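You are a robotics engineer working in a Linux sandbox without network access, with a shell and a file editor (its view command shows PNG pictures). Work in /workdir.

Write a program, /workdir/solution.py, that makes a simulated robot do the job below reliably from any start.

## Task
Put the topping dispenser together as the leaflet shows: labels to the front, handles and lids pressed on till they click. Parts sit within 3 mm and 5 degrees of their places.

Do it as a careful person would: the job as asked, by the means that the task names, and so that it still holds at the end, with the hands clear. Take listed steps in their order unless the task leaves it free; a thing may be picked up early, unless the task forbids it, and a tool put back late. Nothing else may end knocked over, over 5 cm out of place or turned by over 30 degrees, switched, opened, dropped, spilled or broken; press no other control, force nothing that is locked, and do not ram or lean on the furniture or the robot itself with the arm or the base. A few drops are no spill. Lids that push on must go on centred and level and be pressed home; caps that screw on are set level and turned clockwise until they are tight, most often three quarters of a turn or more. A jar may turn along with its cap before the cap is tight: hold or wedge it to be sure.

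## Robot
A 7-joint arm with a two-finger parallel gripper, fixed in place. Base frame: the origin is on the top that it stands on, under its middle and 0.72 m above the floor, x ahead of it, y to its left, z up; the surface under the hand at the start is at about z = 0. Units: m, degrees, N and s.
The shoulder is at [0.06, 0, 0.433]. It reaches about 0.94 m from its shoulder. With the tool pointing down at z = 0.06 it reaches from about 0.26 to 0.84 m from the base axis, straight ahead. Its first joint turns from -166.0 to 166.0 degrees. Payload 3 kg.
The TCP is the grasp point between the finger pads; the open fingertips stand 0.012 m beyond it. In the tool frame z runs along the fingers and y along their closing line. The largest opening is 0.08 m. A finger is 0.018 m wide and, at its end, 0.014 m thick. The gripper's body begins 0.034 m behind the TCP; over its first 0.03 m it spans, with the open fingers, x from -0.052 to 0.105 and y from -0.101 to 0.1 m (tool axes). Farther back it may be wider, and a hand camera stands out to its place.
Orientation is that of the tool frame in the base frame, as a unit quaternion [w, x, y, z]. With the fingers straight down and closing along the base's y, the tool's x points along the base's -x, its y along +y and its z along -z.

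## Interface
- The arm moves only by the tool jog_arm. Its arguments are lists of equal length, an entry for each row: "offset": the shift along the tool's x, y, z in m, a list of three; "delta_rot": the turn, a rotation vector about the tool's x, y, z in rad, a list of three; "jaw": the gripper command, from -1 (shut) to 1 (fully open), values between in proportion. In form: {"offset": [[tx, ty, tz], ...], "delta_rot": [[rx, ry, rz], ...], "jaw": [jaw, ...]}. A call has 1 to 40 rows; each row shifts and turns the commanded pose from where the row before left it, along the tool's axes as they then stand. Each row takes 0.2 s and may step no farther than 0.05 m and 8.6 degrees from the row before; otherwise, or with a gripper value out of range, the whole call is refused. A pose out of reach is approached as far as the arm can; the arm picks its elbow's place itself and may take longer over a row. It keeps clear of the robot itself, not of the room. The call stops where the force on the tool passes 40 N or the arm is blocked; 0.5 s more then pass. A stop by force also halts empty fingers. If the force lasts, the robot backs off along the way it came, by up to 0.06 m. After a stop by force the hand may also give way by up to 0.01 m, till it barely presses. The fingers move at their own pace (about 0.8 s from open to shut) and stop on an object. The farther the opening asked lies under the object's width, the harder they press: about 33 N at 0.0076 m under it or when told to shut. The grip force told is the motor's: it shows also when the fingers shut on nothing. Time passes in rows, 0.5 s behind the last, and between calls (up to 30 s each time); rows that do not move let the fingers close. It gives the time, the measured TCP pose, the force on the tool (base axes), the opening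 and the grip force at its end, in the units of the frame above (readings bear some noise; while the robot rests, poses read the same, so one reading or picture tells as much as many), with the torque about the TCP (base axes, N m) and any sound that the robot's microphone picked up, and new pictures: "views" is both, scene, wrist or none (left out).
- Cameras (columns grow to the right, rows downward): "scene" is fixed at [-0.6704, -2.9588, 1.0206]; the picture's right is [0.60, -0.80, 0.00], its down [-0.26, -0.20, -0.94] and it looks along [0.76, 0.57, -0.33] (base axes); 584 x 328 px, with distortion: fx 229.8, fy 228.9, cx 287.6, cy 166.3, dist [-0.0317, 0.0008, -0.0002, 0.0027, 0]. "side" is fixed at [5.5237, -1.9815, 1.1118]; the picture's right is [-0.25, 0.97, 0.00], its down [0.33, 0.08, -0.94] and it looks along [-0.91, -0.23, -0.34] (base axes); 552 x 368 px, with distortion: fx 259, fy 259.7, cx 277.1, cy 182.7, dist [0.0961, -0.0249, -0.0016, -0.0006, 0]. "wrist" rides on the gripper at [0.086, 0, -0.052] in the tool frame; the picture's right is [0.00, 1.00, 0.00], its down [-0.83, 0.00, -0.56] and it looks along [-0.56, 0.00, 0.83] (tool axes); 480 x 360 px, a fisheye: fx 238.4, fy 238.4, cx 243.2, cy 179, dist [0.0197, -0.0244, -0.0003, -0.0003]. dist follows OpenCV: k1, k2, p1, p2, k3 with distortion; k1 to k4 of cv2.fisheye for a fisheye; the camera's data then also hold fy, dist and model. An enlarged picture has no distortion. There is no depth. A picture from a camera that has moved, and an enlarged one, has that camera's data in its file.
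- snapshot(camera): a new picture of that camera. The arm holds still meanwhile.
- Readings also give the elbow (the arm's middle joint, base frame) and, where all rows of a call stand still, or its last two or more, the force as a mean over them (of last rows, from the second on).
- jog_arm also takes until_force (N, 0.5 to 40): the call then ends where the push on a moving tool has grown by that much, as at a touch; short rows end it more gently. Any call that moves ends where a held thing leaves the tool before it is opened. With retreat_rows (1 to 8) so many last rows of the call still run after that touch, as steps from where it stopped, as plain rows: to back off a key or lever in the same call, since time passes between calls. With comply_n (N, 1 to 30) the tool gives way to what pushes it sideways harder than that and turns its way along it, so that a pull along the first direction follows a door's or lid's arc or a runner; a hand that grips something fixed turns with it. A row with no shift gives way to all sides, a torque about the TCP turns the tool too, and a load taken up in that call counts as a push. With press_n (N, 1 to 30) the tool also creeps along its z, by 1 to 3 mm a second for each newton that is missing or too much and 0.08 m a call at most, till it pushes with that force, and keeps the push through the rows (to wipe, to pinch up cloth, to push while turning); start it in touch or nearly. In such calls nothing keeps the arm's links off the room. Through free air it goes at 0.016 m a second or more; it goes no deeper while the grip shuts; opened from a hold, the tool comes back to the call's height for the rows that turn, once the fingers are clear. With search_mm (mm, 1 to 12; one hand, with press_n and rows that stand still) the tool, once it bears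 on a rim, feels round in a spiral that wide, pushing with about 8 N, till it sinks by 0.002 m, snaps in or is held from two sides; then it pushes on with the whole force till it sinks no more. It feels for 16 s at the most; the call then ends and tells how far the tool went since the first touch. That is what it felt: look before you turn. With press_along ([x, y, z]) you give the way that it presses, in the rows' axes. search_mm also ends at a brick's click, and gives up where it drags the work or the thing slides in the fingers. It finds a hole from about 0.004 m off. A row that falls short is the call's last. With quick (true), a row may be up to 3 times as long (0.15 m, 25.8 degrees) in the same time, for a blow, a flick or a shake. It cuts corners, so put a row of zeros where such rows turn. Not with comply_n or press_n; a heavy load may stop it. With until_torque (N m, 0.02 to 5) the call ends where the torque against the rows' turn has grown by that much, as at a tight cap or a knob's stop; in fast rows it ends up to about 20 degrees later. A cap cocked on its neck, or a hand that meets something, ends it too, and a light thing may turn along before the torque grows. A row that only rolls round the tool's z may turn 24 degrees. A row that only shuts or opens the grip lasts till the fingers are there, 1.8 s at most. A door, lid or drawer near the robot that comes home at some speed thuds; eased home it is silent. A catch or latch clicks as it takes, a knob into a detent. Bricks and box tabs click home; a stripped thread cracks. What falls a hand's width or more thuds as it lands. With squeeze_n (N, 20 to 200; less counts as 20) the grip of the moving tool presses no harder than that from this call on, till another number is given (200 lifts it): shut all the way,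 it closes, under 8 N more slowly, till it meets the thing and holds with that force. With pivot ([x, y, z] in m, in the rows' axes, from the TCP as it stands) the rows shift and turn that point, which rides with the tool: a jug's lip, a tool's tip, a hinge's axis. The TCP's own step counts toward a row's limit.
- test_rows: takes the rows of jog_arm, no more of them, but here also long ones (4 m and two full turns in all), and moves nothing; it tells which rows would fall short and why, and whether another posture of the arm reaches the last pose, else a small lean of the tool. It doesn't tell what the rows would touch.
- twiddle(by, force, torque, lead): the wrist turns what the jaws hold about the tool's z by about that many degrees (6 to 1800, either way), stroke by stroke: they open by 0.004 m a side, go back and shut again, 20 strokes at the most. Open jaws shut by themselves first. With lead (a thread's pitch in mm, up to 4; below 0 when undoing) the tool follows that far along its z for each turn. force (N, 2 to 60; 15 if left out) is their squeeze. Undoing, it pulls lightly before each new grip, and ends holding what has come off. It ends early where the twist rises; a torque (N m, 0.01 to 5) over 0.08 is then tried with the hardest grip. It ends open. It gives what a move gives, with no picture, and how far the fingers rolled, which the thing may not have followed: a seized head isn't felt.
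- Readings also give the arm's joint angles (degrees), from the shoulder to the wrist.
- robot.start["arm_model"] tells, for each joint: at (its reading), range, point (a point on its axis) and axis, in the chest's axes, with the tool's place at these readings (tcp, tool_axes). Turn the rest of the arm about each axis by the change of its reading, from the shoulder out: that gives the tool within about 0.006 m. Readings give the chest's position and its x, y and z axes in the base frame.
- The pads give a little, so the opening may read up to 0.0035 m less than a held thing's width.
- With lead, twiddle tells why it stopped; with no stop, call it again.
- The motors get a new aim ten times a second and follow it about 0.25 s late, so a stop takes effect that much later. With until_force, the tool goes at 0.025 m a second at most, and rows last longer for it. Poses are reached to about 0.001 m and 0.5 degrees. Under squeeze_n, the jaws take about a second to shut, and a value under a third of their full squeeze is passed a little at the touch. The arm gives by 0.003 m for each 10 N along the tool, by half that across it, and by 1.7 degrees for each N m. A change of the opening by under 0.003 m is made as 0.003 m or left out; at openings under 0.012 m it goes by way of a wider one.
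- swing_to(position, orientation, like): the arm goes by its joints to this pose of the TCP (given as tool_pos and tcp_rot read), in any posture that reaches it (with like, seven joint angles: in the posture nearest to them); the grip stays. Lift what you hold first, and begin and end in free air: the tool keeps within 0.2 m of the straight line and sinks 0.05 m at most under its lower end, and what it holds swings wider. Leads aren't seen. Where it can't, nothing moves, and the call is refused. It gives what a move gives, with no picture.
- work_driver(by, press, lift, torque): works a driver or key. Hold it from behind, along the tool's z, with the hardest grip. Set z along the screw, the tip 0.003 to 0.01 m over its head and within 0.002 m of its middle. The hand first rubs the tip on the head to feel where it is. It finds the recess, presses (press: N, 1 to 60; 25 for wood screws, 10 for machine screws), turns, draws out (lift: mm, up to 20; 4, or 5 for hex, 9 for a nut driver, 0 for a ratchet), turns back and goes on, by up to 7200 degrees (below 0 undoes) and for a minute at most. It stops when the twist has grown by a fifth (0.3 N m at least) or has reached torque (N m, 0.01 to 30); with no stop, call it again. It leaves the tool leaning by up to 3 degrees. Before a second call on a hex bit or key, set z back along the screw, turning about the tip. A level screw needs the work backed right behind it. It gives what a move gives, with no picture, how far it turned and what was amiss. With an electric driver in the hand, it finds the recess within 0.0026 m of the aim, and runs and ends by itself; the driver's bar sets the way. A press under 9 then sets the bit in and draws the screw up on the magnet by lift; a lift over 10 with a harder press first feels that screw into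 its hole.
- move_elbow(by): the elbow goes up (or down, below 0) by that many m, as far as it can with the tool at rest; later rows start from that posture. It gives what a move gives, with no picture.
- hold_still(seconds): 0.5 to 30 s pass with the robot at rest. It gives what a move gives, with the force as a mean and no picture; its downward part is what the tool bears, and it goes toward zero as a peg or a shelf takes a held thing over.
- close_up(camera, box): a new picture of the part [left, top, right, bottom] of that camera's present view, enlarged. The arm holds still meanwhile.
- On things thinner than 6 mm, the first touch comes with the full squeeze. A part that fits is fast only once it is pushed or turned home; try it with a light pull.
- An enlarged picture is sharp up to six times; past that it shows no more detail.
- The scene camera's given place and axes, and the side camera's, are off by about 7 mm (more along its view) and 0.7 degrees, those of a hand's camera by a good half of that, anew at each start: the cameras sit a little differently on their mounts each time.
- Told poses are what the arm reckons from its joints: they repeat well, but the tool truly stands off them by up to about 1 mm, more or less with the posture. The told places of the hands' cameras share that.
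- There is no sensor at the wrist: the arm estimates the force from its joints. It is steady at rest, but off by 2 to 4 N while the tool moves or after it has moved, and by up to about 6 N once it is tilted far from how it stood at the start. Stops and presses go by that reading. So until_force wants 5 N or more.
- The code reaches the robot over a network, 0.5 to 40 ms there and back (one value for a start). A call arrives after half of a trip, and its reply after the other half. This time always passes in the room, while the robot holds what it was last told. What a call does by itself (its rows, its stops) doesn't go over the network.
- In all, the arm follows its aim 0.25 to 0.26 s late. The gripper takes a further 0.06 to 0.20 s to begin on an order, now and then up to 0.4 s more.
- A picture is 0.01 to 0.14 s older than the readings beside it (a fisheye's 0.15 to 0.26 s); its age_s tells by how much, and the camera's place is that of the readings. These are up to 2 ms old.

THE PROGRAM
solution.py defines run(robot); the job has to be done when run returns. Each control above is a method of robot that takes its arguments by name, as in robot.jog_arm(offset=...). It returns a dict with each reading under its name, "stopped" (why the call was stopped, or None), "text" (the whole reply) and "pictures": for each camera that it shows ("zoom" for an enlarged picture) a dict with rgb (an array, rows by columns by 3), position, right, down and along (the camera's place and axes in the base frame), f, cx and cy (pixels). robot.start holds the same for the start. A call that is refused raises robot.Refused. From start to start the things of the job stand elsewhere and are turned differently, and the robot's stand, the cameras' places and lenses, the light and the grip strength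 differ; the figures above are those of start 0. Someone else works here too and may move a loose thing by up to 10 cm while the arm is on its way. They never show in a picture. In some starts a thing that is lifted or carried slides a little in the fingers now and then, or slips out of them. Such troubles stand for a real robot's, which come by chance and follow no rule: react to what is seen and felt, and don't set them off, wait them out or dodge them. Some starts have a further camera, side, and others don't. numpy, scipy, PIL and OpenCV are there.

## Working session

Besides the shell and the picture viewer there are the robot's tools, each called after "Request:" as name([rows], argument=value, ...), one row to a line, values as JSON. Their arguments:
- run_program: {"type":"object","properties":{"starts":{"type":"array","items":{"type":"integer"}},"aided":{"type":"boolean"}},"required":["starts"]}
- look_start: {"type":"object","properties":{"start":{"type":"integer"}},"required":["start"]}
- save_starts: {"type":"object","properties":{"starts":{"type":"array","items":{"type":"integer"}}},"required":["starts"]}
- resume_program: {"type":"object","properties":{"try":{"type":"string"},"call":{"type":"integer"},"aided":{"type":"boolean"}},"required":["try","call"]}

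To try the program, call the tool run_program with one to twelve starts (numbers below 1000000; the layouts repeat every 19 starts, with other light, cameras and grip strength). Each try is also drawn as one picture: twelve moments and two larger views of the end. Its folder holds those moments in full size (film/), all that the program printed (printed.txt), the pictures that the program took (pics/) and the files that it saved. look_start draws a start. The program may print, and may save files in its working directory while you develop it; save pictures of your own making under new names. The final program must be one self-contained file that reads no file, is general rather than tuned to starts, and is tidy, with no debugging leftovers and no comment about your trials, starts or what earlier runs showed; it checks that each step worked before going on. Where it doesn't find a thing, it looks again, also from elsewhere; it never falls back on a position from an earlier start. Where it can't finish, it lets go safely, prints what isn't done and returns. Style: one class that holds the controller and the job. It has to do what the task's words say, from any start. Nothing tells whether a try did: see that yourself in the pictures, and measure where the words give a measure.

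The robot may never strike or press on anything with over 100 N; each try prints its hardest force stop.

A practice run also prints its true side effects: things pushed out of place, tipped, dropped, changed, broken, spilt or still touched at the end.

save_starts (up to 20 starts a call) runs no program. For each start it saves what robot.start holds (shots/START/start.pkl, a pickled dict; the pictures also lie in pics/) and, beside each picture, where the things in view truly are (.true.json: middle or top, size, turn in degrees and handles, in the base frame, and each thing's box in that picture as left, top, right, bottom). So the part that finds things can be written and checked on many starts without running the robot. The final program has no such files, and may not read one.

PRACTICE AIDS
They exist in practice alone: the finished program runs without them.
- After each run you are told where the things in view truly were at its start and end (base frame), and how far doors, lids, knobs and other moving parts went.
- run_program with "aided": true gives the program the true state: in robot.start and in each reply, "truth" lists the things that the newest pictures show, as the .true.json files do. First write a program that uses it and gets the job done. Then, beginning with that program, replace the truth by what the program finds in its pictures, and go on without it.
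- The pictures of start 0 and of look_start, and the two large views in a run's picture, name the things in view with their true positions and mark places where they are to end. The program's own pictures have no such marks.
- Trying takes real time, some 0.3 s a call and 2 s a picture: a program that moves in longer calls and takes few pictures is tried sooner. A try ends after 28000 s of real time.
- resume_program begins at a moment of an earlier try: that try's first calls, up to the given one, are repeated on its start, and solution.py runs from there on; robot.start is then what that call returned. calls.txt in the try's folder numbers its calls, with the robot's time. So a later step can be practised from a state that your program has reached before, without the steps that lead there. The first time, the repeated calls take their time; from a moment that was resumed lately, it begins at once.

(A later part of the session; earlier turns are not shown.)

```bash
cd /workdir; cat src/a_head.py src/b_init.py src/c_geom.py
```

```text
"""Assembles the topping dispenser with one arm and its wrist camera."""
import itertools
from types import SimpleNamespace

import cv2
import numpy as np
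from scipy import ndimage
from scipy.sparse.csgraph import dijkstra
from scipy.spatial import ConvexHull
from scipy.spatial.distance import cdist
from scipy.spatial.transform import Rotation

MM = 0.001


class DispenserJob:
    """Controller and job. Poses are 4x4 matrices in the base frame, in metres and degrees."""

    CELL = 0.004
    CREEP = 0.015
    BLOCKED = 150
    STANDOFF = 22
    PLAY = 2.2 * MM
    GIVE = 0.3 * MM
    SIDES = ("left", "right")
    ROUNDS = ((0.36, 0), (0.46, -20), (0.3, 20))
    DOWN = np.diag([-1.0, 1.0, -1.0, 1.0])
    LENS = np.array([[0.0, -0.8270, -0.5622, 0.086],
                     [1.0, 0.0, 0.0, 0.0],
                     [0.0, -0.5622, 0.8270, -0.052],
                     [0.0, 0.0, 0.0, 1.0]])

    # Boxes round each kind of thing: x, y and z limits in mm, and a turn about x in degrees.
    BOUNDS = {
        "stand": [(-105, 105, -40, 63, 0, 105, 0), (-105, 105, -63, 63, 0, 9, 0)],
        "leaflet": [(-212, 212, -86, -76, -48, 260, -30), (-212, 212, 0, 97, 0, 160, 0)],
        "robot": [(-200, 60, -150, 200, 0, 20, 0), (-180, 86, -123, 123, 0, 100, 0), (-170, 98, -45, 45, 100, 520, 0),
                  (-170, 78, -78, 78, 100, 520, 0), (-170, 45, -108, 108, 100, 520, 0)],
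        "chute": [(-28, 28, -28, 28, 28, 84, 0), (-22, 22, -22, 22, 0, 28, 0)],
        "wheel": [(-20, 20, -16, 30, -18, 18, 0), (-6, 6, -39, 39, -6, 6, 0)],
        "handle": [(-16, 16, -10, 10, -16, 16, 0)],
        "hopper": [(-28, 28, -28, 28, 0, 95, 0)],
        "lid": [(-28, 28, -28, 28, 0, 10, 0), (-9, 9, -9, 9, 10, 26, 0)],
    }
    # The parts in the leaflet's order. onto, place (mm), way and depth (mm) tell what each goes onto,
    # where, from which side and how far in. twins gives the axis and the step (degrees) of the turns
    # that leave it the same. patch is the height and radius (mm) of its patch of colour. rests lists
    # which of its directions may point up on the table: the first as it is to be fitted.
    PARTS = {
        "chute": SimpleNamespace(
            colours=("black", "black"), onto="stand", place=(0, 2.65, 77), way=(0, 0, -1), depth=28,
            twins=("z", 180), patch=(48, 34), rests=[(0, 0, 1), (1, 0, 0), (0, 1, 0), (0, 0, -1)]),
        "wheel": SimpleNamespace(
            colours=("red", "red"), onto="chute", place=(0, -7, 53), way=(0, 0, -1), depth=49,
            twins=("y", 1), patch=(18, 24), rests=[(0, 0, 1)]),
        "handle": SimpleNamespace(
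            colours=("white", "white"), onto="wheel", place=(0, -36.3, 0), way=(0, 1, 0), depth=13,
            twins=("y", 1), patch=(12, 17), rests=[(0, 0, 1), (0, -1, 0), (0, 1, 0)]),
        "hopper": SimpleNamespace(
            colours=("green", "orange"), onto="chute", place=(0, 0, 74), way=(0, 0, -1), depth=10,
            twins=("z", 360), patch=(50, 36), rests=[(0, 0, 1), (1, 0, 0), (0, 0, -1)]),
        "lid": SimpleNamespace(
            colours=("black", "black"), onto="hopper", place=(0, 0, 88), way=(0, 0, -1), depth=7,
            twins=("z", 90), patch=(10, 32), rests=[(0, 0, 1), (0, 0, -1), (0.62, 0, -0.78)]),
    }

    def __init__(self, robot):
        self.robot = robot
        self.heard = ""
        self.jaw = 1.0
        self.note(robot.start)
        arm = robot.start["arm_model"]
        chest = np.array(robot.start["chest position"])
        self.joint_points = np.array(arm["point"]) + chest
        self.joint_axes = np.array(arm["axis"]) / np.linalg.norm(arm["axis"], axis=1, keepdims=True)
        self.joint_zero = np.radians(arm["at"])
        self.joint_range = np.radians(np.array(arm["range"]) + (1, -1))
        self.tool_zero = self.tool.copy()
        self.shoulder = self.joint_points[1]
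        self.wide = self.read_picture(robot.start["pictures"]["wrist"])
        self.mount = np.eye(4)

        self.shapes = self.make_shapes()
        self.stand = self.thing("stand", None, self.shift(z=-1.0))
        self.stand_known = False
        self.things = [self.thing("robot", None, self.shift(*self.shoulder[:2])), self.stand]
        self.held = None
        self.grip = None
        self.width = 0.0
        self.taken_at = None
        self.rounds = itertools.cycle(self.ROUNDS)
        self.colours = self.PARTS["hopper"].colours
        self.table = list(self.block((-0.05, 0.05), (-0.05, 0.05), [0])[:, :2])
        self.lost_at = None
        self.searches = len(self.ROUNDS)
        self.failed = []
        self.random = np.random.default_rng(0)

    @staticmethod
    def thing(kind, colour, pose, slot=None):
        """fronts lists the turns about z that may bring its label to the front; leaning: it lies on something."""
        fronts = [0, 90, 180, 270] if kind == "hopper" else [0]
        return SimpleNamespace(kind=kind, colour=colour, pose=pose, slot=slot, fronts=fronts, leaning=False)

    # ------------------------------------------------------------------ poses

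    @staticmethod
    def shift(x=0.0, y=0.0, z=0.0):
        pose = np.eye(4)
        pose[:3, 3] = x, y, z
        return pose

    @staticmethod
    def turn(axis, degrees):
        pose = np.eye(4)
        pose[:3, :3] = Rotation.from_euler(axis, degrees, degrees=True).as_matrix()
        return pose

    @staticmethod
    def screw(step):
        """The pose given by a shift and a rotation vector."""
        pose = np.eye(4)
        pose[:3, :3] = Rotation.from_rotvec(step[3:]).as_matrix()
        pose[:3, 3] = step[:3]
        return pose

    @staticmethod
    def between(a, b):
        """The shift and rotation vector that lead from a to b, in the axes of a."""
        step = np.linalg.solve(a, b)
        return np.r_[step[:3, 3], Rotation.from_matrix(step[:3, :3]).as_rotvec()]

    @classmethod
    def gap(cls, a, b):
        """Distance and angle between two poses."""
        step = cls.between(a, b)
        return np.linalg.norm(step[:3]), np.degrees(np.linalg.norm(step[3:]))

    @staticmethod
    def apply(pose, points):
        return points @ pose[:3, :3].T + pose[:3, 3]

    def tool_pose(self, place, yaw, tilt=0.0):
        """Fingers down, the camera looking toward yaw; a positive tilt lifts the camera's side."""
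        return self.shift(*place) @ self.turn("z", yaw) @ self.DOWN @ self.turn("y", tilt)

    def to_polar(self, pose):
        """Radius, bearing and height about the first joint, the wrist's twist and its lean."""
        x, y = pose[:2, 3] - self.shoulder[:2]
        bearing = np.degrees(np.arctan2(y, x))
        upright = Rotation.from_matrix((pose @ self.DOWN)[:3, :3])
        quat = upright.as_quat()
        yaw = np.degrees(2 * np.arctan2(quat[2], quat[3]))
        lean = (Rotation.from_euler("z", -yaw, degrees=True) * upright).as_rotvec(degrees=True)
        twist = (yaw - bearing + 135) % 360 - 135
        return np.array([np.hypot(x, y), bearing, pose[2, 3], twist, lean[0], lean[1]])

    def from_polar(self, polar):
        radius, bearing, height, twist, lean_x, lean_y = polar
        lean = self.screw(np.radians([0, 0, 0, lean_x, lean_y, 0]))
        return (self.shift(*self.shoulder[:2], height) @ self.turn("z", bearing)
                @ self.shift(radius) @ self.turn("z", twist) @ lean @ self.DOWN)

    # ------------------------------------------------------------- kinematics

    def forward(self, angles):
        """Tool poses, joint points and joint axes for rows of joint angles in radians."""
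        frame = np.tile(np.eye(4), (len(angles), 1, 1))
        points, axes = [], []
        for point, axis, change in zip(self.joint_points, self.joint_axes,
                                       (angles - self.joint_zero).T):
            points.append(frame[:, :3, :3] @ point + frame[:, :3, 3])
            axes.append(frame[:, :3, :3] @ axis)
            joint = np.tile(np.eye(4), (len(angles), 1, 1))
            joint[:, :3, :3] = Rotation.from_rotvec(change[:, None] * axis).as_matrix()
            joint[:, :3, 3] = point - joint[:, :3, :3] @ point
            frame = frame @ joint
        return frame @ self.tool_zero, np.stack(points, 1), np.stack(axes, 1)

    def solve(self, poses, angles, high, easing=0):
        """Joint angles for the poses from a first guess, no higher than the limits, and whether they
        reach them. In the first rounds, as many as easing tells, the elbow is brought up."""
        low, damping, rounds = self.joint_range[:, 0], (4e-4 if easing else 4e-5), (easing + 10 if easing else 40)
        for index in range(rounds):
            angles = np.clip(angles, low, high)
            tool, points, axes = self.forward(angles)
            turn = poses[:, :3, :3] @ tool[:, :3, :3].transpose(0, 2, 1)
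            error = np.c_[poses[:, :3, 3] - tool[:, :3, 3], 0.3 * Rotation.from_matrix(turn).as_rotvec()]
            jacobian = np.concatenate([np.cross(axes, tool[:, None, :3, 3] - points), 0.3 * axes], 2)
            jacobian[np.where(np.einsum("nij,nj->ni", jacobian, error) > 0, angles >= high, angles <= low)] = 0
            inverse = jacobian @ np.linalg.inv(jacobian.transpose(0, 2, 1) @ jacobian + damping * np.eye(6))
            ease = -0.3 * angles * [0, 0, 1, 0, 1, 0, 0] * (index < easing)
            step = np.einsum("nij,nj->ni", inverse, error - np.einsum("nij,ni->nj", jacobian, ease)) + ease
            angles = angles + step * 0.25 / np.abs(step).max(1, keepdims=True).clip(0.25)
        return np.clip(angles, low, high), np.linalg.norm(error, axis=1) < MM

    def postures(self, poses):
        """Elbow-up joint angles for the poses, and the room left to the limits: in degrees, below 0 if out of reach.

        Close to the robot the elbow has to swing out to a side, which does as much as bending it a little more.
        """
        def room_of(rows, reached, bend):
            gaps = np.minimum(rows - low, high - rows) * [1, 1, 1, 1, 1, 1, 0.5]
            gaps[:, 3] = np.minimum(2 * (farther[3] - bend), bend - np.radians(35))
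            return np.where(reached & (rows[:, 1] > np.radians(-65)), np.degrees(gaps.min(1)), -1.0)

        poses = np.array(poses)
        polar = np.array([self.to_polar(pose) for pose in poses])
        guess = np.radians(np.tile([0.0, 15, 0, 125, 0, 40, 0], (len(poses), 1)))
        guess[:, 0], guess[:, 6] = np.radians([polar[:, 1], -polar[:, 3]])
        low, high = self.joint_range.T
        farther = high + np.radians([0, 0, 0, 6.5, 0, 0, 0])
        upright, reached = self.solve(poses, guess, farther, 25)
        bent = np.flatnonzero(reached & (upright[:, 3] > high[3]))
        angles, room = upright.copy(), room_of(upright, reached, upright[:, 3])
        room[bent] = -1
        for side in (1, -1) if len(bent) else ():
            swung, reached = self.solve(poses[bent], upright[bent] + side * np.array([-0.1, 0, 0.1, 0, 0.05, 0, 0]), high)
            more = room_of(swung, reached, upright[bent, 3])
            better = more > room[bent]
            angles[bent[better]], room[bent[better]] = swung[better], more[better]
        return angles.clip(low, high), room

    def nearby(self, poses):
        """Joint angles for the poses that follow on from the present ones, a step nearer to elbow-up,
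        and whether they reach them."""
        change = self.postures(poses)[0] - self.angles
        change *= 0.45 / np.abs(change).max(1, keepdims=True).clip(0.45)
        return self.solve(np.array(poses), self.angles + change, self.joint_range[:, 1])

    # ----------------------------------------------------------------- motion

    def note(self, reply):
        """Takes in the readings of a reply."""
        w, x, y, z = reply["tcp_rot"]
        self.reading = reply
        self.tool = self.shift(*reply["tool_pos"])
        self.tool[:3, :3] = Rotation.from_quat([x, y, z, w]).as_matrix()
        self.angles = np.radians(reply["joint angles"])
        self.force = np.array(reply.get("mean force", reply["wrist_force"]))
        self.heard += str(reply.get("heard", ""))
        if "heard" in reply["text"] or reply["stopped"]: self.log("  *", reply.get("heard"), str(reply["stopped"])[:90], self.force)  #D

    def rows(self, path):
        """The rows that lead from the first of the poses through the others."""
        steps = np.array([self.between(a, b) for a, b in zip(path, path[1:])])
        return {"offset": steps[:, :3].tolist(), "delta_rot": steps[:, 3:].tolist(), "jaw": [self.jaw] * len(steps)}

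    def jog(self, path, rest=0, **options):
        """Runs through the poses and then rests for some rows. False if the arm was stopped or fell short."""
        path = [self.tool, *path]
        path += path[-1:] * rest
        for first in range(0, len(path) - 1, 40):
            batch = path[first:first + 41]
            self.note(self.robot.jog_arm(**self.rows(batch), **options))
            if self.reading["stopped"] or self.gap(self.tool, batch[-1])[0] > 0.02:
                if not self.reading["stopped"]: self.log("SHORT", self.gap(self.tool, batch[-1]), self.to_polar(self.tool), self.reading["text"][:200])  #D
                return False
        return True

    def move(self, path, rest=0):
        """Like jog, but a stop is an error."""
        arrived = self.jog(path, rest)
        if self.reading["stopped"]:
            raise RuntimeError("the arm was stopped")
        return arrived

    def line(self, start, goal, step=0.02):
        distance, angle = self.gap(start, goal)
        count = int(max(distance / step, angle / 6)) + 1
        whole = self.between(start, goal)
        return [start @ self.screw(whole * (index + 1) / count) for index in range(count)]

    def settle(self, goal, within=0.3 * MM):
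        """Steps to the goal until the readings agree with it."""
        for _ in range(4):
            distance, angle = self.gap(self.tool, goal)
            if distance < within and angle < 0.15 + within * 200:
                return True
            self.move(self.line(self.tool, goal), rest=3)
        return self.gap(self.tool, goal)[0] < within + MM

    def set_jaw(self, opening):
        """Opens or shuts the fingers to an opening in metres."""
        self.jaw = float(np.clip(opening / 0.04 - 1, -1, 1))
        self.jog([], rest=4)

    # --------------------------------------------------------------- pictures

    def read_picture(self, picture):
        pose = self.shift(*picture["position"])
        axes = np.column_stack([picture["right"], picture["down"], picture["along"]])
        pose[:3, :3] = Rotation.from_matrix(axes).as_matrix()
        return SimpleNamespace(rgb=picture["rgb"], told=pose, f=picture["f"],
                               centre=np.array([picture["cx"], picture["cy"]]) - 0.5,
                               dist=picture["dist"] if picture.get("model") == "fisheye" else None,
                               tool=self.tool.copy(), opening=self.reading["grip_width"])

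    def snapshot(self):
        return self.read_picture(self.robot.snapshot(camera="wrist")["pictures"]["wrist"])

    def close_up(self, points):
        """An enlarged picture that holds the points."""
        wide = SimpleNamespace(**{**vars(self.wide), "told": self.tool @ self.LENS})
        pixels = self.project(wide, points)
        size = np.array(self.wide.rgb.shape[1::-1])
        low, high = np.clip(pixels.min(0), 0, size), np.clip(pixels.max(0), 0, size)
        half = np.clip((high - low) / 2, 38, 150)
        middle = np.clip((low + high) / 2, half, size - half)
        box = [int(value) for value in (*(middle - half), *(middle + half))]
        return self.coarser(self.read_picture(self.robot.close_up(camera="wrist", box=box)["pictures"]["zoom"]), points)

    def coarser(self, view, points):
        """The view with no more pixels for each millimetre than the shapes are true to."""
        factor = 4.0 / MM * np.linalg.norm(points.mean(0) - self.eye(view)) / view.f
        if factor < 0.95:
            view.rgb = cv2.resize(view.rgb, None, fx=factor, fy=factor, interpolation=cv2.INTER_AREA)
            view.f, view.centre = view.f * factor, (view.centre + 0.5) * factor - 0.5
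        return view

    def project(self, view, points):
        camera = view.told @ self.mount
        local = (points - camera[:3, 3]) @ camera[:3, :3]
        if view.dist is None:
            return view.centre + view.f * local[..., :2] / np.maximum(local[..., 2:], 1e-3)
        radius = np.linalg.norm(local[..., :2], axis=-1, keepdims=True) + 1e-9
        angle = np.minimum(np.arctan2(radius, local[..., 2:]), 1.4)
        bent = angle * np.polyval([*view.dist[::-1], 1], angle ** 2)
        return view.centre + view.f * bent * local[..., :2] / radius
```

```bash
cd /workdir; cat src/d_shapes.py src/e_fit.py src/f_find.py
```

```text
    # ----------------------------------------------------------------- shapes

    @staticmethod
    def block(xs, ys, zs):
        return np.array(list(itertools.product(xs, ys, zs)), float)

    @staticmethod
    def lathe(profile, axis=2, sides=24, at=(0, 0, 0)):
        """Corners of a round solid with the profile [(place along the axis, radius), ...]."""
        angles = np.arange(sides) * 2 * np.pi / sides
        rings = np.array([[radius * np.cos(angle), radius * np.sin(angle), place]
                          for place, radius in profile for angle in angles])
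        return np.roll(rings, axis + 1, 1) + at

    @classmethod
    def tube(cls, outer, inner, zs):
        """The four walls of a square tube."""
        walls = [cls.block(xs, (-outer, outer), zs) for xs in ((-outer, -inner), (inner, outer))]
        return walls + [cls.block((-inner, inner), ys, zs) for ys in ((-outer, -inner), (inner, outer))]

    @staticmethod
    def make_shape(solids, spacing, inner=1.0):
        """Faces and edge samples of a union of convex solids whose corners are given in mm.

        inner is the trust in those edges that are seen against the shape itself.
        """
        hulls = [ConvexHull(corners * MM) for corners in solids]
        faces = [np.unique(hull.equations.round(7), axis=0) for hull in hulls]
        rows = []
        for hull in hulls:
            for facet, corner in np.argwhere(hull.neighbors > np.arange(hull.nsimplex)[:, None]):
                normals = hull.equations[[facet, hull.neighbors[facet, corner]], :3]
                a, b = hull.points[np.delete(hull.simplices[facet], corner)]
                length = np.linalg.norm(b - a)
                count = max(1, round(length / (spacing * MM)))
                if normals[0] @ normals[1] < 0.9999:
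                    rows += [[*(a + (b - a) * (index + 0.5) / count), *((b - a) / length),
                              *normals.ravel(), length / count] for index in range(count)]
        rows = np.array(rows)
        for shares in ((1, 1), (1, -0.6), (-0.6, 1)):
            probes = rows[:, :3] + 0.1 * MM * (shares[0] * rows[:, 6:9] + shares[1] * rows[:, 9:12])
            buried = [(probes @ face[:, :3].T + face[:, 3]).max(1) < -1e-6 for face in faces]
            rows = rows[~np.any(buried, 0)]
        corners = np.vstack(solids) * MM
        return SimpleNamespace(faces=faces, points=rows[:, :3], tangents=rows[:, 3:6],
                               normals=rows[:, 6:12].reshape(-1, 2, 3), lengths=rows[:, 12],
                               corners=corners[ConvexHull(corners).vertices], inner=inner,
                               middle=(corners.min(0) + corners.max(0)) / 2)

    def make_shapes(self):
        """The things, turned as in the finished dispenser, whose front is toward -y."""
        block, lathe, tube = self.block, self.lathe, self.tube
        plate = (97.3, 104.5)
        stand = [block((-105, 105), (-63, 63), (0.8, 8)), block((-105, 105), (55, 63), (8, 97.3)),
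                 block((-105, 105), (-37.5, -19.8), plate), block((-105, 105), (25.1, 63), plate)]
        stand += [block(xs, (-19.8, 25.1), plate) for xs in ((-105, -72.5), (-27.5, 27.5), (72.5, 105))]
        stand += [block((x - 30, x + 30), (-39.7, -37.5), (82.3, 104.5)) for x in (-50, 50)]
        stand += [lathe([(8, 36), (9, 36)], sides=48, at=(x, -5, 0)) for x in (-50, 50)]
        chute = tube(28, 25, (29, 49)) + [block(xs, (-28, 28), (49, 83.8)) for xs in ((-28, -25), (25, 28))]
        chute += [np.array([[sx * x, sy * y, z] for y in (25, 28) for x, z in
                            ((25, 49), (4.4, 49), (4.4, 80.8), (7.2, 83.8), (25, 83.8))])
                  for sx in (-1, 1) for sy in (-1, 1)]
        chute += [np.vstack([block((-22, 22), (-22, 22), (18, 28)), block((-16, 16), (-16, 16), [0])]),
                  block((-28, 28), (-28, 28), (28, 29))]
        vane = block((0, 20), (-15.6, 29.5), (-0.8, 0.8))
        wheel = [self.apply(self.turn("y", angle), vane) for angle in range(0, 360, 60)]
        wheel += [lathe(profile, 1, 16) for profile in (
            [(-39, 3), (-38, 4), (38, 4), (39, 3)], [(-26.1, 6.5), (-23.2, 6.5)], [(-15.6, 7), (29.5, 7)])]
        hopper = tube(28, 25, (11, 95)) + [block((-24.8, 24.8), (-24.8, 24.8), (0, 10)),
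                                           block((-28, 28), (-28, 28), (10, 11))]
        lid = [block((-27.75, 27.75), (-27.75, 27.75), (6.4, 10.1)), block((-24.1, 24.1), (-24.1, 24.1), (0, 6.4)),
               lathe([(10.1, 9.2), (23.9, 9.2), (25.3, 7.2)])]
        handle, core = (self.make_shape([lathe([(-9.9, 14), (-8, 16.1), (end, 16.1)], 1, 32)], 4) for end in (9.9, 7.7))
        bore = self.make_shape([lathe([(y - 0.1, radius), (y, radius)], 1, 16) for y, radius in ((9.9, 5.9), (8, 4.15))], 4)
        for key in ("points", "tangents", "normals", "lengths"):
            setattr(handle, key, np.concatenate([getattr(handle, key), getattr(bore, key)]))
        handle.faces = core.faces
        leaflet = [np.vstack([block((-210, 210), (-96, -94), [0]), block((-210, 210), (56, 58), [265])])]
        return {"leaflet": self.make_shape(leaflet, 10),
                "stand": self.make_shape(stand, 6), "chute": self.make_shape(chute, 3),
                "wheel": self.make_shape(wheel, 3, 0.4), "hopper": self.make_shape(hopper, 3),
                "lid": self.make_shape(lid, 3, 0.25), "handle": handle}

    def blocked(self, shape, pose, points, eye):
        """Which of the points the shape hides from the eye."""
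        back = np.linalg.inv(pose)
        points, eye = self.apply(back, points), self.apply(back, eye)
        hidden = np.zeros(len(points), bool)
        for face in shape.faces:
            near = points @ face[:, :3].T + face[:, 3] + 0.05 * MM
            far = face[:, :3] @ eye + face[:, 3] + 0.05 * MM
            share = near / np.where(near == far, 1e-12, near - far)
            enter = np.where(near > 0, np.where(far > 0, 2, share), 0).max(1)
            hidden |= enter < np.where(far > 0, share, 1).min(1, where=near <= 0, initial=1)
        return hidden

    @staticmethod
    def hand_boxes(opening):
        """The hand as boxes (x, y and z limits in mm, tool frame); the first six are its fingers."""
        gap = opening / MM / 2
        fingers = [((-half, half), sorted((side * gap, side * (gap + thick))), zs) for side in (-1, 1)
                   for half, thick, zs in ((9.5, 15, (-4.5, 12)), (10.5, 22, (-14, -4.5)), (11, 27, (-34, -14)))]
        return np.array(fingers + [
            ((-22, 22), (-101, 101), (-60, -34)), ((-32, 32), (-101, 101), (-110, -55)),
            ((-52, -28), (-25, 25), (-85, -40)), ((-48, 48), (-48, 48), (-260, -110)),
            ((30, 90), (-15, 15), (-110, -60)), ((68, 105), (-22, 22), (-75, -34))], float)

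    def hand(self, view):
        """The fingers and the hand's body as a screen in the view."""
        if not hasattr(view, "hand"):
            gap = view.opening / MM / 2
            outlines = ([(0, 11.5), (15, 11.5), (0, -5), (15, -5)], [(8, -4.5), (17.5, -4.5), (16.5, -22), (26.5, -21)],
                        [(10.5, -21), (26.5, -21), (8.5, -34), (26.5, -34)])
            solids = [np.array([[x, side * (gap + y), z] for x in (-9.5, 9.5) for y, z in outline])
                      for side in (-1, 1) for outline in outlines]
            solids += [self.block(*box) for box in self.hand_boxes(0)[6:8]]
            view.hand = [(self.make_shape(solids, 100), view.tool)]
        return view.hand

    # ------------------------------------------------------------ model fitting

    def eye(self, view):
        return (view.told @ self.mount)[:3, 3]

    @staticmethod
    def in_frame(view, pixels, border=3):
        inside = ((pixels > border) & (pixels < np.array(view.rgb.shape[1::-1]) - border - 1)).all(-1)
        return inside if view.dist is None else inside & (np.linalg.norm(pixels - view.centre, axis=-1) < 1.1 * view.f)

    @staticmethod
    def sample(image, pixels):
        flat = np.asarray(pixels, np.float32).reshape(len(pixels), -1, 2)
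        values = cv2.remap(image, flat, None, cv2.INTER_LINEAR, borderMode=cv2.BORDER_REPLICATE)
        return values.reshape(pixels.shape[:-1] + image.shape[2:])

    @staticmethod
    def tones(view):
        """The picture, smoothed and with its dark tones lifted."""
        if not hasattr(view, "tones"):
            view.tones = cv2.GaussianBlur((view.rgb.astype(np.float32) / 255 + 0.02) ** 0.7, (0, 0), 0.8)
        return view.tones

    def hidden(self, view, points, screens):
        """Which of the points lie outside the picture or behind one of the (shape, pose) screens."""
        hidden = ~self.in_frame(view, self.project(view, points))
        for shape, pose in screens:
            hidden[~hidden] = self.blocked(shape, pose, points[~hidden], self.eye(view))
        return hidden

    def edges(self, view, shape, pose, screens=()):
        """The edge samples in view: their indices, their normals in the picture and their weights."""
        eye = self.apply(np.linalg.inv(pose), self.eye(view))
        rays = eye - shape.points
        rays /= np.linalg.norm(rays, axis=1, keepdims=True)
        facing = np.einsum("nkj,nj->nk", shape.normals, rays)
        outline = (facing > 0).sum(1) == 1
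        crease = (facing > 0.1).all(1) & (np.prod(shape.normals, 1).sum(1) < 0.85)
        index = np.flatnonzero(outline | crease)
        index = index[~self.hidden(view, self.apply(pose, shape.points[index]), [(shape, pose), *screens])]
        ends = [self.project(view, self.apply(pose, shape.points[index] + way * shape.tangents[index]))
                for way in (-MM / 2, MM / 2)]
        along = ends[1] - ends[0]
        scale = np.linalg.norm(along, axis=1) + 1e-9
        weights = shape.lengths[index] / MM * scale * np.where(outline[index], 1, 0.5)
        if shape.inner < 1:
            beside = shape.points[index] + 0.4 * MM * shape.normals[index].sum(1)
            weights[self.blocked(shape, np.eye(4), 3 * beside - 2 * eye, eye)] *= shape.inner
        return index, along[:, ::-1] * [1, -1] / scale[:, None], weights

    def find_edges(self, view, pixels, normals, reach):
        """For each pixel, how far along its normal the picture has an edge, and how clear that is."""
        steps = np.arange(-np.ceil(1.5 * reach) - 2, np.ceil(1.5 * reach) + 3)
        line = pixels[:, None] + steps[:, None] * normals[:, None]
        side = (normals[:, ::-1] * [1, -1])[:, None]
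        profile = sum(self.sample(self.tones(view), line + way * side) for way in (-2, 0, 2)) / 3
        slope = np.linalg.norm(profile[:, 2:] - profile[:, :-2], axis=2)
        before, middle, after = slope[:, :-2], slope[:, 1:-1], slope[:, 2:]
        places = steps[2:-2] + 0.5 * (before - after) / np.minimum(before - 2 * middle + after, -1e-9)
        clarity = np.where((middle >= before) & (middle > after), middle ** 2 / (middle ** 2 + 0.04 ** 2), 0)
        best = np.argmax(clarity * middle ** 0.25 * np.exp(-0.5 * np.minimum((places / reach) ** 2, 50)), 1)
        rows = np.arange(len(pixels))
        return np.where(clarity[rows, best] > 0, places[rows, best], 0), clarity[rows, best]

    def fit(self, shape, pose, views, spread, screens=(), reach=(8, 5, 3, 2, 1.5, 1.5), axes=None,
            mount_spread=None, start=None):
        """Fits the pose to the edges in the views; returns it and the share of its edges that agree.

        spread tells how far it may shift (mm) and turn (degrees) about its middle in the given axes.
        With mount_spread, the camera's place on the hand is fitted too.
        """
        frame = self.shift(*self.apply(pose, shape.middle))
        frame[:3, :3] = np.eye(3) if axes is None else axes[:3, :3]
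        local, mount = np.linalg.solve(frame, pose), self.mount
        units = np.tile(np.repeat([MM, np.radians(1)], 3), 2)
        spread = np.r_[spread, np.zeros(6) if mount_spread is None else mount_spread] * units
        free = np.flatnonzero(spread)

        def place(state):
            self.mount = mount @ self.screw(state[6:])
            return frame @ self.screw(state[:6]) @ local

        def pixels(state, view, index):
            return self.project(view, self.apply(place(state), shape.points[index]))

        state, agree, total = np.zeros(12), 0.0, 0.0
        if start is not None:
            state[free] = self.between(frame, start @ np.linalg.inv(local))[free]
        for width in reach:
            slopes, misses, weights, agree, total = [], [], [], 0.0, 0.0
            for view in views:
                index, normals, weight = self.edges(view, shape, place(state), [*screens, *self.hand(view)])
                if len(index) == 0:
                    continue
                base = pixels(state, view, index)
                miss, clarity = self.find_edges(view, base, normals, width)
                slopes.append(np.stack([((pixels(state + 1e-5 * np.eye(12)[k], view, index) - base) * normals).sum(1)
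                                        for k in free], 1) / 1e-5)
                misses.append(miss)
                pixel = np.linalg.norm(frame[:3, 3] - self.eye(view)) / view.f / MM
                weights.append(weight * clarity * (0.1 if mount_spread is None else min(1, 300 * pixel ** 2 / weight.sum())))
                agree += weight @ (clarity / (1 + (miss / 1.4) ** 4))
                total += weight.sum()
            if not slopes:
                break
            slope, miss, weight = np.vstack(slopes), np.concatenate(misses), np.concatenate(weights)
            step = np.zeros(len(free))
            for _ in range(4):
                robust = weight / (1 + ((miss - slope @ step) / (0.4 * width)) ** 2) ** 2 / (0.4 * width) ** 2
                step = np.linalg.solve(slope.T * robust @ slope + np.diag(spread[free] ** -2.0),
                                       slope.T * robust @ miss - state[free] / spread[free] ** 2)
            state[free] += step
        return place(state), agree / max(total, 1e-9)

    # ---------------------------------------------------------------- finding

    @staticmethod
    def grain(image, blur):
        """Edge strength, from 0 to 1, times the cosine and sine of twice the edge's direction."""
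        dx, dy = (cv2.Sobel(image, cv2.CV_32F, *order) / 4 for order in ((1, 0), (0, 1)))
        field = np.dstack([(dx * dx - dy * dy).sum(2), 2 * (dx * dy).sum(2)])
        field /= np.linalg.norm(field, axis=2, keepdims=True) + 0.12 ** 2
        return cv2.GaussianBlur(field, (0, 0), blur) * max(1.0, 0.7 * blur)

    @staticmethod
    def doubled(normals):
        return np.c_[normals[:, 0] ** 2 - normals[:, 1] ** 2, 2 * normals[:, 0] * normals[:, 1]]

    def scan(self, shape, poses, views, span, step, screens=(), ways=np.eye(3)[:2]):
        """Slides each pose over a grid along two ways; the best of each, best first, with its score."""
        ticks = np.arange(-round(span / step), round(span / step) + 1) * step
        grid = np.array(list(itertools.product(ticks, ticks)))
        middle = self.apply(poses[0], shape.middle)
        fields = [self.grain(self.tones(view), max(0.6, 0.5 * step * view.f / np.linalg.norm(middle - self.eye(view))))
                  for view in views]
        found = []
        for pose in poses:
            score, total = np.zeros(len(grid)), 1e-9
            for view, field in zip(views, fields):
                index, normals, weights = self.edges(view, shape, pose, [*screens, *self.hand(view)])
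                if len(index) < 5:
                    continue
                marks = np.cumsum(weights)
                few = np.searchsorted(marks, (np.arange(60) + 0.5) / 60 * marks[-1])
                points = self.apply(pose, shape.points[index[few]])
                values = self.sample(field, self.project(view, points[:, None] + grid @ ways))
                score += np.einsum("ngk,nk->g", values, self.doubled(normals[few])) * marks[-1] / 60
                total += marks[-1]
            found.append((score.max() / total, self.shift(*grid[score.argmax()] @ ways) @ pose))
        return sorted(found, key=lambda entry: -entry[0])

    def match(self, shape, poses, views, span, step, screens=(), spread=(5, 5, 0, 0, 0, 8), axes=None,
              ways=np.eye(3)[:2], tries=3, shakes=0):
        """The best fit from a scan round the poses, and the share of its edges that agree."""
        middle = self.apply(poses[0], shape.middle)
        first = max(2, *(step * view.f / np.linalg.norm(middle - self.eye(view)) for view in views))
        reach = np.maximum(first * np.array([1, 0.7, 0.5, 0.3, 0.2, 0]), 1.5)
        fits = [self.fit(shape, pose, views, spread, screens, reach, axes)
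                for _, pose in self.scan(shape, poses, views, span, step, screens, ways)[:tries]]
        return self.shake(shape, *max(fits, key=lambda entry: entry[1]), views, spread, screens, axes, shakes)

    def shake(self, shape, pose, score, views, spread, screens=(), axes=None, count=12):
        """Fits anew from poses close by, since an edge is easily taken for its neighbour."""
        frame = self.shift(*self.apply(pose, shape.middle))
        frame[:3, :3] = np.eye(3) if axes is None else axes[:3, :3]
        sizes = np.minimum(spread, [3.2, 3.2, 3.2, 6, 6, 6]) * np.repeat([MM, np.radians(1)], 3)
        index, patience = 0, count
        while index < min(patience, 4 * count):
            index += 1
            shares = (2 * (index * np.sqrt([2, 3, 5, 7, 11, 13]) % 1) - 1) * (1 if index % 2 else 0.5)
            start = frame @ self.screw(sizes * shares) @ np.linalg.solve(frame, pose)
            other, agree = self.fit(shape, pose, views, spread, screens, (4, 2.5, 1.5, 1.5), axes, start=start)
            if agree > score + 0.02:
                patience = index + count
            if agree > score:
                pose, score = other, agree
        return pose, score

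    def level(self, height):
        """A grid of points over the table within reach, at a height."""
        xs, ys = np.arange(-0.3, 1.0, self.CELL), np.arange(-1.0, 1.0, self.CELL)
        return np.dstack([*np.meshgrid(xs, ys), np.full((len(ys), len(xs)), height)])

    def seen(self, view, cells, screens):
        coarse = cells[::3, ::3]
        seen = ~self.hidden(view, coarse.reshape(-1, 3), [*screens, *self.hand(view)])
        seen = cv2.erode(seen.reshape(coarse.shape[:2]).astype(np.float32), np.ones((3, 3)))
        return cv2.resize(seen, cells.shape[1::-1], interpolation=cv2.INTER_NEAREST)

    def peaks(self, score, apart, count):
        """Rows and columns of the highest local maxima within the arm's reach."""
        reach = np.linalg.norm(self.level(0)[..., :2] - self.shoulder[:2], axis=2)
        highest = ndimage.maximum_filter(score, int(2 * apart / self.CELL) + 1)
        tops = np.argwhere((score == highest) & (score > 0) & (reach > 0.13) & (reach < 0.84))
        return [tuple(top) for top in tops[np.argsort(-score[tuple(tops.T)])[:count]]]

    def sweep(self, shape, heights, views, count):
        """Likely poses of a large upright thing, by its level edges at the given heights."""
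        layers = []
        for height in heights:
            cells = self.level(height)
            seen = [self.seen(view, cells, [])[..., None] for view in views]
            field = sum(share * self.grain(self.sample(self.tones(view), self.project(view, cells)), 1.0)
                        for view, share in zip(views, seen)) / (sum(seen) + 0.5)
            level = np.flatnonzero((np.abs(shape.points[:, 2] - height) < MM / 10))
            layers.append((np.pad(field, ((70, 70), (70, 70), (0, 0))), level[::len(level) // 50 + 1]))
        rows, columns = cells.shape[:2]
        best, best_yaw = np.zeros((2, rows, columns), np.float32)
        for yaw in np.arange(0, 360, 2.5):
            turn, score = self.turn("z", yaw), np.zeros((rows, columns), np.float32)
            for field, index in layers:
                offsets = np.rint(self.apply(turn, shape.points[index]) / self.CELL).astype(int) + 70
                ways = -self.doubled(self.apply(turn, shape.tangents[index])).astype(np.float32)
                for (x, y, _), way in zip(offsets, ways):
                    score += cv2.transform(field[y:y + rows, x:x + columns], way[None])
            best_yaw[score > best] = yaw
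            best = np.maximum(best, score)
        return [self.shift(*cells[top][:2]) @ self.turn("z", best_yaw[top]) for top in self.peaks(best, 0.02, count)]

    @staticmethod
    def likeness(view, colour):
        """For each pixel, how much it looks like the colour; for black and white, on a log scale."""
        rgb = view.rgb.astype(np.float32) / 255
        if colour in ("black", "white"):
            return np.log(rgb.max(2) + 0.08) * -1 if colour == "black" else np.log(rgb.min(2) + 0.25) * 2
        hue, saturation, value = cv2.split(cv2.cvtColor(rgb, cv2.COLOR_RGB2HSV))
        middle, width, least = {"red": (0, 11, 0.5), "orange": (23, 12, 0.5), "green": (120, 35, 0.25)}[colour]
        return ((np.abs((hue - middle + 180) % 360 - 180) < width) & (saturation > least) & (value > 0.12)).astype(np.float32)

    def spots(self, colour, height, radius, views, screens, count):
        """Places where a patch of the colour stands out from what is round it."""
        cells = self.level(height)
        ticks = np.arange(-16, 17) * self.CELL
        away = np.hypot(*np.meshgrid(ticks, ticks))
        inner, ring = (mask / np.float32(mask.sum()) for mask in
                       (away < 0.85 * radius, (away > 1.3 * radius) & (away < 1.3 * radius + 0.016)))
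        votes, count_seen = 0, 0.3
        for view in views:
            seen = self.seen(view, cells, screens)
            patch = self.sample(self.likeness(view, colour), self.project(view, cells))
            votes = votes + seen * np.clip(cv2.filter2D(patch, -1, inner - ring), 0, 0.8)
            count_seen = count_seen + seen
        score = cv2.GaussianBlur(votes / count_seen, (0, 0), 1)
        return [(cells[top], score[top]) for top in self.peaks(score - 0.08, 0.025, count)]

    def tint(self, view, shape, pose, colour):
        """From 0 to 1, how well the picture's colour inside the shape's outline suits the colour."""
        outline = cv2.convexHull(np.rint(self.project(view, self.apply(pose, shape.corners))).astype(np.int32))
        mask = cv2.fillConvexPoly(np.zeros(view.rgb.shape[:2], np.uint8), outline, 1)
        if mask.sum() < 10:
            return 0.0
        ring = cv2.dilate(mask, np.ones((int(0.5 * mask.sum() ** 0.5) + 3,) * 2)) > mask
        likeness = self.likeness(view, colour)
        if colour in ("black", "white"):
            contrast = np.median(likeness[mask > 0]) - np.median(likeness[ring])
            inside = np.median(view.rgb[mask > 0], 0) + 40
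            return float(np.clip(contrast / 0.3, 0, 1) * (inside.max() < 1.45 * inside.min()))
        return float(min(1, likeness[mask > 0].mean() / 0.5))
```

```bash
cd /workdir; cat src/g_plan.py
```

```text
    # -------------------------------------------------------------- clearance

    def boxes(self, kind, poses):
        """Centres, axes (as rows) and half sizes of the boxes round a thing, for each of the poses."""
        rows = np.array(self.BOUNDS[kind], float)
        limits = rows[:, :6].reshape(-1, 3, 2) * MM
        frames = np.array([self.turn("x", row[6]) @ self.shift(*box.mean(1)) for row, box in zip(rows, limits)])
        return self.placed_boxes(np.asarray(poses)[:, None] @ frames, np.diff(limits)[..., 0] / 2)

    def hand_at(self, poses, opening, first=0):
        limits = self.hand_boxes(opening)[first:] * MM
        frames = np.array([self.shift(*box.mean(1)) for box in limits])
        return self.placed_boxes(np.asarray(poses)[:, None] @ frames, np.diff(limits)[..., 0] / 2)

    def laden(self, poses, opening):
        """The boxes round the hand and round what it holds."""
        hand = self.hand_at(poses, opening)
        if not self.held:
            return hand
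        return [np.concatenate(pair, 1) for pair in zip(hand, self.boxes(self.held.kind, poses @ self.grip))]

    @staticmethod
    def placed_boxes(frames, halves):
        centres = frames[..., :3, 3]
        return centres, frames[..., :3, :3].swapaxes(-1, -2), np.broadcast_to(halves, centres.shape)

    @staticmethod
    def lowest(boxes):
        centres, axes, halves = boxes
        return (centres[..., 2] - (np.abs(axes[..., 2]) * halves).sum(-1)).min(1)

    def separation(self, boxes, thing):
        """For each row of boxes, at least how far it is from the thing."""
        centres, axes, halves = boxes
        others, other_axes, other_halves = (part[0] for part in self.boxes(thing.kind, [thing.pose]))
        offsets = others - centres[:, :, None]
        gaps = (np.linalg.norm(offsets, axis=3) - np.linalg.norm(halves, axis=2)[..., None]
                - np.linalg.norm(other_halves, axis=1))
        row, box, other = np.nonzero(gaps < 0.08)
        own, their = axes[row, box], other_axes[other]
        tests = np.concatenate([own, their, np.cross(own[:, :, None], their[:, None]).reshape(-1, 9, 3)], 1)
        sizes = np.linalg.norm(tests, axis=2)
        spans = (np.abs(tests @ offsets[row, box, other, :, None])
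                 - np.abs(tests @ own.swapaxes(1, 2)) @ halves[row, box, :, None]
                 - np.abs(tests @ their.swapaxes(1, 2)) @ other_halves[other, :, None])[..., 0]
        gaps[row, box, other] = np.where(sizes > 0.01, spans / np.maximum(sizes, 0.01), -1).max(1, initial=-1)
        return gaps.min((1, 2))

    def others(self, *skip):
        return [thing for thing in self.things if not any(thing is one for one in (self.held, *skip))]

    def gaps(self, angles, opening, things):
        """For each row of joint angles, how far the hand, its load and the forearm stay from each thing."""
        poses, points, axes = self.forward(angles)
        wrist, across = points[:, 5], axes[:, 5]
        forearm = points[:, 3] - wrist
        forearm -= across * (forearm * across).sum(1, keepdims=True)
        forearm /= np.linalg.norm(forearm, axis=1, keepdims=True)
        frame = np.stack([across, forearm, np.cross(across, forearm)], 1)
        arm = (np.stack([wrist, wrist + 0.2 * forearm], 1), np.stack([frame, frame], 1),
               np.broadcast_to([[0.1, 0.05, 0.05], [0.08, 0.15, 0.06]], (len(wrist), 2, 3)))
        hand = self.laden(poses, opening)
        both = [np.concatenate(pair, 1) for pair in zip(hand, arm)]
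        return np.array([self.separation(hand if thing.kind == "robot" else both, thing) for thing in things]).T

    def clearance(self, poses, opening, things):
        """The gaps to the things at each tool pose, and the room left in the joints."""
        angles, room = self.postures(poses)
        return self.gaps(angles, opening, things), room

    # ----------------------------------------------------------------- travel

    def opening(self):
        return self.width if self.held else max(self.reading["grip_width"], 0.04 * (self.jaw + 1))

    def inside(self, places):
        """How far the places lie inside the area that the things were found on, and so on the table."""
        sides = ConvexHull(self.table).equations
        return -(places[..., :2] @ sides[:, :2].T + sides[:, 2]).max(-1)

    @staticmethod
    def cheapest(costs):
        """The nodes on the cheapest way from the first to the last; a cost of 0 means no link. Empty if there is none."""
        after = dijkstra(costs, indices=len(costs) - 1, return_predecessors=True)[1]
        nodes = [0]
        while after[nodes[-1]] >= 0:
            nodes.append(after[nodes[-1]])
        return nodes if len(nodes) > 1 else []

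    def leeway(self, angles):
        """For each row of joint angles: the tool pose, and the height over the table and the gaps to all things."""
        poses = self.forward(angles)[0]
        return poses, np.c_[self.lowest(self.laden(poses, self.opening())), self.gaps(angles, self.opening(), self.others())]

    def safe(self, angles, ends):
        """Which rows of joint angles keep well over the table and off all things; the nearer
        they are to one of the ends, as leeway gives them, the more it counts that those don't."""
        (poses, gaps), (end_poses, end_gaps) = self.leeway(angles), ends
        turned = np.arccos(((np.einsum("nij,mij->nm", poses[:, :3, :3], end_poses[:, :3, :3]) - 1) / 2).clip(-1, 1))
        away = (cdist(poses[:, :2, 3], end_poses[:, :2, 3]) + 0.1 * turned - 0.015).clip(0)
        need = (np.minimum(end_gaps - 3 * MM, 2 * MM) + 0.25 * away[..., None]).min(1).clip(None, 0.025)
        need[:, 0] = (end_gaps[:, 0] - 3 * MM + 0.6 * away).min(1).clip(None, 0.115)
        return (gaps > need).all(1)

    def sweep_of(self, first, last):
        """Joint angles at short steps from one posture to another."""
        return np.linspace(first, last, int(np.abs(last - first).max() / 0.04) + 6)

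    def route(self, goal):
        """Postures that lead to the goal by the joints, through free air. Empty if none are found."""
        (last,), (room,) = self.postures([goal])
        if room < 0:
            return []
        ends, vias = self.leeway(np.array([self.angles, last])), []
        a, b = self.to_polar(self.tool), self.to_polar(goal)
        for end in (a, b):
            offsets = self.random.uniform((-0.1, -30, 0, -30, 0, 0), (0.3, 30, 0.4, 30, 0, 0), (60, 6))
            offsets *= self.random.uniform(0.1, 1, (60, 1))
            vias += [end + (0, 0, up, 0, 0, 0) for up in (0.03, 0.06, 0.1, 0.15, 0.22, 0.3)]
            vias += [end * (1, 1, 1, 1, *[index % 2] * 2) + offset for index, offset in enumerate(offsets)]
        vias += [[radius, bearing, height, twist, 0, 0] for bearing, twist in np.linspace(a, b, 5)[:, [1, 3]]
                 for radius, height in ((0.36, 0.34), (0.42, 0.46), (0.55, 0.4))]
        vias = [self.from_polar(via) for via in vias]
        angles, room = self.postures(vias)
        angles = np.vstack([self.nearby(vias[:66])[0][room[:66] > 2], angles[room > 4]])
        nodes = np.vstack([self.angles, angles[self.safe(angles, ends)], last])
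        costs = 0.8 + cdist(nodes, nodes, "chebyshev") + 0.2 * cdist(nodes, nodes)
        passed = set()
        for _ in range(600):
            way = self.cheapest(costs)
            for link in set(zip(way, way[1:])) - passed:
                angles = self.sweep_of(*nodes[list(link)])
                places = self.forward(angles)[0][:, :3, 3]
                bulge = places - np.linspace(places[0], places[-1], len(places))
                if (np.linalg.norm(bulge, axis=1).max() > 0.16 or places[:, 2].min() < places[[0, -1], 2].min() - 0.03
                        or not self.safe(angles, ends).all()):
                    costs[link] = costs[link[::-1]] = np.inf
                    break
                passed.add(link)
            else:
                return nodes[way[1:]]
        return []

    def swing(self, angles):
        """Goes by the joints, which keeps the elbow from wandering off to a side. False if that is refused."""
        pose = self.forward(angles[None])[0][0]
        x, y, z, w = Rotation.from_matrix(pose[:3, :3]).as_quat().tolist()
        try:
            self.note(self.robot.swing_to(position=pose[:3, 3].tolist(), orientation=[w, x, y, z],
                                          like=np.degrees(angles).tolist()))
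        except self.robot.Refused as error:
            self.log("REFUSED", error)  #D
            return False
        if np.abs(self.angles - angles).max() > 0.15: self.log("swing off", np.degrees(angles), np.degrees(self.angles))  #D
        if self.reading["stopped"]:
            raise RuntimeError("the arm was stopped")
        return True

    def fly(self, goal):
        """Goes to the goal through the free air over everything. False if it doesn't get there."""
        for _ in range(4):
            way = self.route(goal)
            if len(way) not in (1, 2): self.log("route", len(way), self.to_polar(self.tool), self.to_polar(goal))  #D
            for angles in way:
                if not self.swing(angles):
                    poses = self.forward(self.sweep_of(self.angles, angles))[0][1:]
                    self.move([row for ends in zip([self.tool, *poses], poses) for row in self.line(*ends)])
                    break
            if np.less(self.gap(self.tool, goal), (5 * MM, 2)).all():
                return self.move([], rest=2)
        return False

    def follow(self, way):
        """Runs along the tool poses: by rows, or in small hops by the joints where those are short
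        of room or the elbow has wandered off. False if it doesn't get to the end."""
        upright, room = self.postures([self.tool, *way])
        done, hopped = 0, False
        while done < len(way):
            count = np.argmax(np.r_[room[done + 1:done + 13], 0] < 12)
            hopped = count == 0 or not hopped and np.abs(upright[done] - self.angles).max() > 0.4
            if hopped:
                count = min(2, len(way) - done)
                (angles,), (reached,) = self.nearby([way[done + count - 1]])
                gaps = self.leeway(self.sweep_of(self.angles, angles))[1]
                clear = (gaps > np.minimum(gaps[[0, -1]].min(0) - 2 * MM, 4 * MM)).all()
                self.log("hop", reached, clear, np.degrees(self.angles).round(), np.degrees(angles).round())  #D
                if not reached:
                    return False
            if not (hopped and clear and self.swing(angles) or self.move(way[done:done + count])):
                return False
            done += count
        return self.move([], rest=2)

    def headroom(self, poses, goal):
        """The poses, each as low as the hand and its load may pass there on their way to the goal."""
        def gaps(tools):
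            boxes = self.laden(tools, self.opening())
            return np.array([self.lowest(boxes), *(self.separation(boxes, thing) for thing in self.others()[1:])]).T

        ends = np.array([self.tool, goal])
        away = np.linalg.norm(poses[:, None, :2, 3] - ends[:, :2, 3], axis=2, keepdims=True)
        margins = (gaps(ends) + 0.2 * away).min(1).clip(8 * MM, 0.02)
        poses = poses.copy()
        poses[:, 2, 3] = 0.45
        for step in 0.22 / 2 ** np.arange(7):
            poses[(gaps(self.shift(z=-step) @ poses) > margins).all(1), 2, 3] -= step
        floor = np.full(len(poses), 0.0 if self.held else ends[:, 2, 3].min())
        floor[[0, -1]] = ends[:, 2, 3]
        poses[:, 2, 3] = np.maximum(poses[:, 2, 3], floor)
        return poses

    def trace(self, stations, goal):
        """Tool poses for the rows of a slow way through the stations, as low as can be."""
        polar = [self.to_polar(self.tool)]
        for station in stations[1:]:
            count = max(abs(station[3:] - polar[-1][3:]).max() / 8, 2)
            polar += list(np.linspace(polar[-1], station, int(count) + 1)[1:])
        poses = self.headroom(np.array([self.from_polar(row) for row in polar]), goal)
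        heights, order = ndimage.maximum_filter1d(poses[:, 2, 3], 3), np.arange(len(poses))
        poses[:, 2, 3] = (heights - 0.05 * np.abs(order - order[:, None])).max(1)
        return [row for ends in zip([self.tool, *poses], [*poses, goal]) for row in self.line(*ends, self.CREEP)]

    def low_way(self, goal):
        """Tool poses for a way to the goal on which a part that slips out falls least far, or None.

        Between the ends the hand is upright, or leans outward close to the robot, which leaves the joints more room.
        """
        start, end = self.to_polar(self.tool), self.to_polar(goal)
        places = np.vstack([self.tool[:3, 3], self.level(0)[::7, ::7].reshape(-1, 3), goal[:3, 3]])[:, :2]
        away = np.linalg.norm(places[:, None] - places[[0, -1]], axis=2)
        near = away.sum(1) < away[0, 1] + 0.22
        places, away = places[near], away[near] + 1e-6
        x, y = (places - self.shoulder[:2]).T
        polar = start + away[:, :1] / away.sum(1, keepdims=True) * (end - start)
        polar[-1] = end
        shares = (1 - away / np.minimum(0.14, away[0, 1])).clip(0)
        polar[:, 4:] = shares @ [start[4:], end[4:]]
        polar[:, 0], polar[:, 1] = np.hypot(x, y), np.degrees(np.arctan2(y, x))
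        outward = np.c_[np.sin(np.radians(polar[:, 3])), np.cos(np.radians(polar[:, 3]))]
        lacking = ((0.32 - polar[:, 0]) / 0.004).clip(None, 25) - (polar[:, 4:] * outward).sum(1)
        polar[:, 4:] += outward * np.minimum(lacking.clip(0), away.min(1) / 0.004)[:, None]
        poses = self.headroom(np.array([self.from_polar(row) for row in polar]), goal)
        gaps, room = self.clearance(poses, self.opening(), self.others())
        costs = (0.03 + self.lowest(self.laden(poses, self.opening())) + 2 * (0.03 - self.inside(places)).clip(0)
                 + 0.02 * (12 - room).clip(0) + 3 * ((room < 2) | (gaps.min(1) < 4 * MM)))
        lengths = cdist(poses[:, :3, 3], poses[:, :3, 3]) * (cdist(places, places) < 0.042)
        for _ in range(6):
            way = self.trace(polar[self.cheapest(lengths * (costs + costs[:, None]))], goal)
            gaps, room = self.clearance(way, self.opening(), self.others())
            snags = np.array(way)[(gaps.min(1) < 2 * MM) | (room < 0), :2, 3]
            if not len(snags):
                return way
            self.log("snag", snags[0], gaps.min(), room.min())  #D
            costs += 3 * (cdist(places, snags).min(1) < 0.03)
        return None

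    def creep(self, goal):
        """Goes to the goal slowly and low, between the things. False if it doesn't get there."""
        way = self.low_way(goal)
        self.log("creep", None if way is None else (len(way), np.array([pose[2, 3] for pose in way[::4]]) * 100 // 1))  #D
        return way is not None and self.follow(way)

    def go(self, goal):
        """Brings the hand to the goal, low if it holds something."""
        if not ((self.held and self.creep(goal) or self.fly(goal)) and self.settle(goal, 2 * MM)):
            raise RuntimeError("the arm can't get there")

    def rise(self, height):
        """Lifts the hand straight up, as far as it reaches."""
        self.follow(self.line(self.tool, self.shift(z=height) @ self.tool, 0.01))

    def screens(self, *skip):
        """The shapes and poses of what may hide other things."""
        held = [(self.shapes[self.held.kind], self.tool @ self.grip)] if self.held else []
        return [(self.shapes[thing.kind], thing.pose) for thing in self.others(*skip)[1:]] + (
            [] if any(self.held is one for one in skip) else held)

    def aim(self, target, yaw, tilt, height):
        """The tool pose at that height from which the camera looks at the target."""
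        camera = self.tool_pose((0, 0, height), yaw, tilt) @ self.LENS
        spot = camera[:3, 3] + camera[:3, 2] * (target[2] - camera[2, 3]) / camera[2, 2]
        return self.tool_pose(target - spot + (0, 0, height), yaw, tilt)

    def face(self, target, yaw=None, tilt=12, skip=(), normal=None):
        """Brings the camera to where it sees the target from above all that may stand about: looking about
        toward yaw if that is given, and from the front if it is a surface with a normal. False if it can't."""
        options = np.array(list(itertools.product(range(0, 360, 20), (-10, 0, 12, 25, 40), (0.3, 0.35, 0.42))))
        poses = [self.aim(target, *option) for option in options]
        gaps, room = self.clearance(poses, 0.08, self.others())
        twists = np.array([self.to_polar(pose)[3] for pose in [self.tool, *poses]])
        turns = np.abs(twists[1:] - twists[0]) / 6 if yaw is None else np.abs((options[:, 0] - yaw + 180) % 360 - 180)
        costs = turns + np.abs(options[:, 1] - tilt) + 200 * options[:, 2] + 3 * np.maximum(0, 25 - room)
        usable = (gaps.min(1) > 0.035) & (room > 14)
        near = target + 0.02 * np.vstack([np.eye(3), -np.eye(3)[:2]])
        if normal is not None:
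            usable &= (np.array(poses) @ self.LENS)[:, :3, 2] @ normal < -0.24
            near -= np.outer((near - target) @ normal, normal)
            near = np.vstack([near, target - (0, 0, 0.014)])
        order = np.flatnonzero(usable)[np.argsort(costs[usable])]
        eyes = (np.array(poses) @ self.LENS)[order, :3, 3]
        hidden = [np.any([self.blocked(*screen, near, eye) for screen in self.screens(*skip)], 0).sum() for eye in eyes]
        ranks = sorted(np.flatnonzero(np.less(hidden, 1 if normal is not None else 3)), key=hidden.__getitem__)
        return any(self.fly(poses[order[rank]]) for rank in ranks[:6])
```

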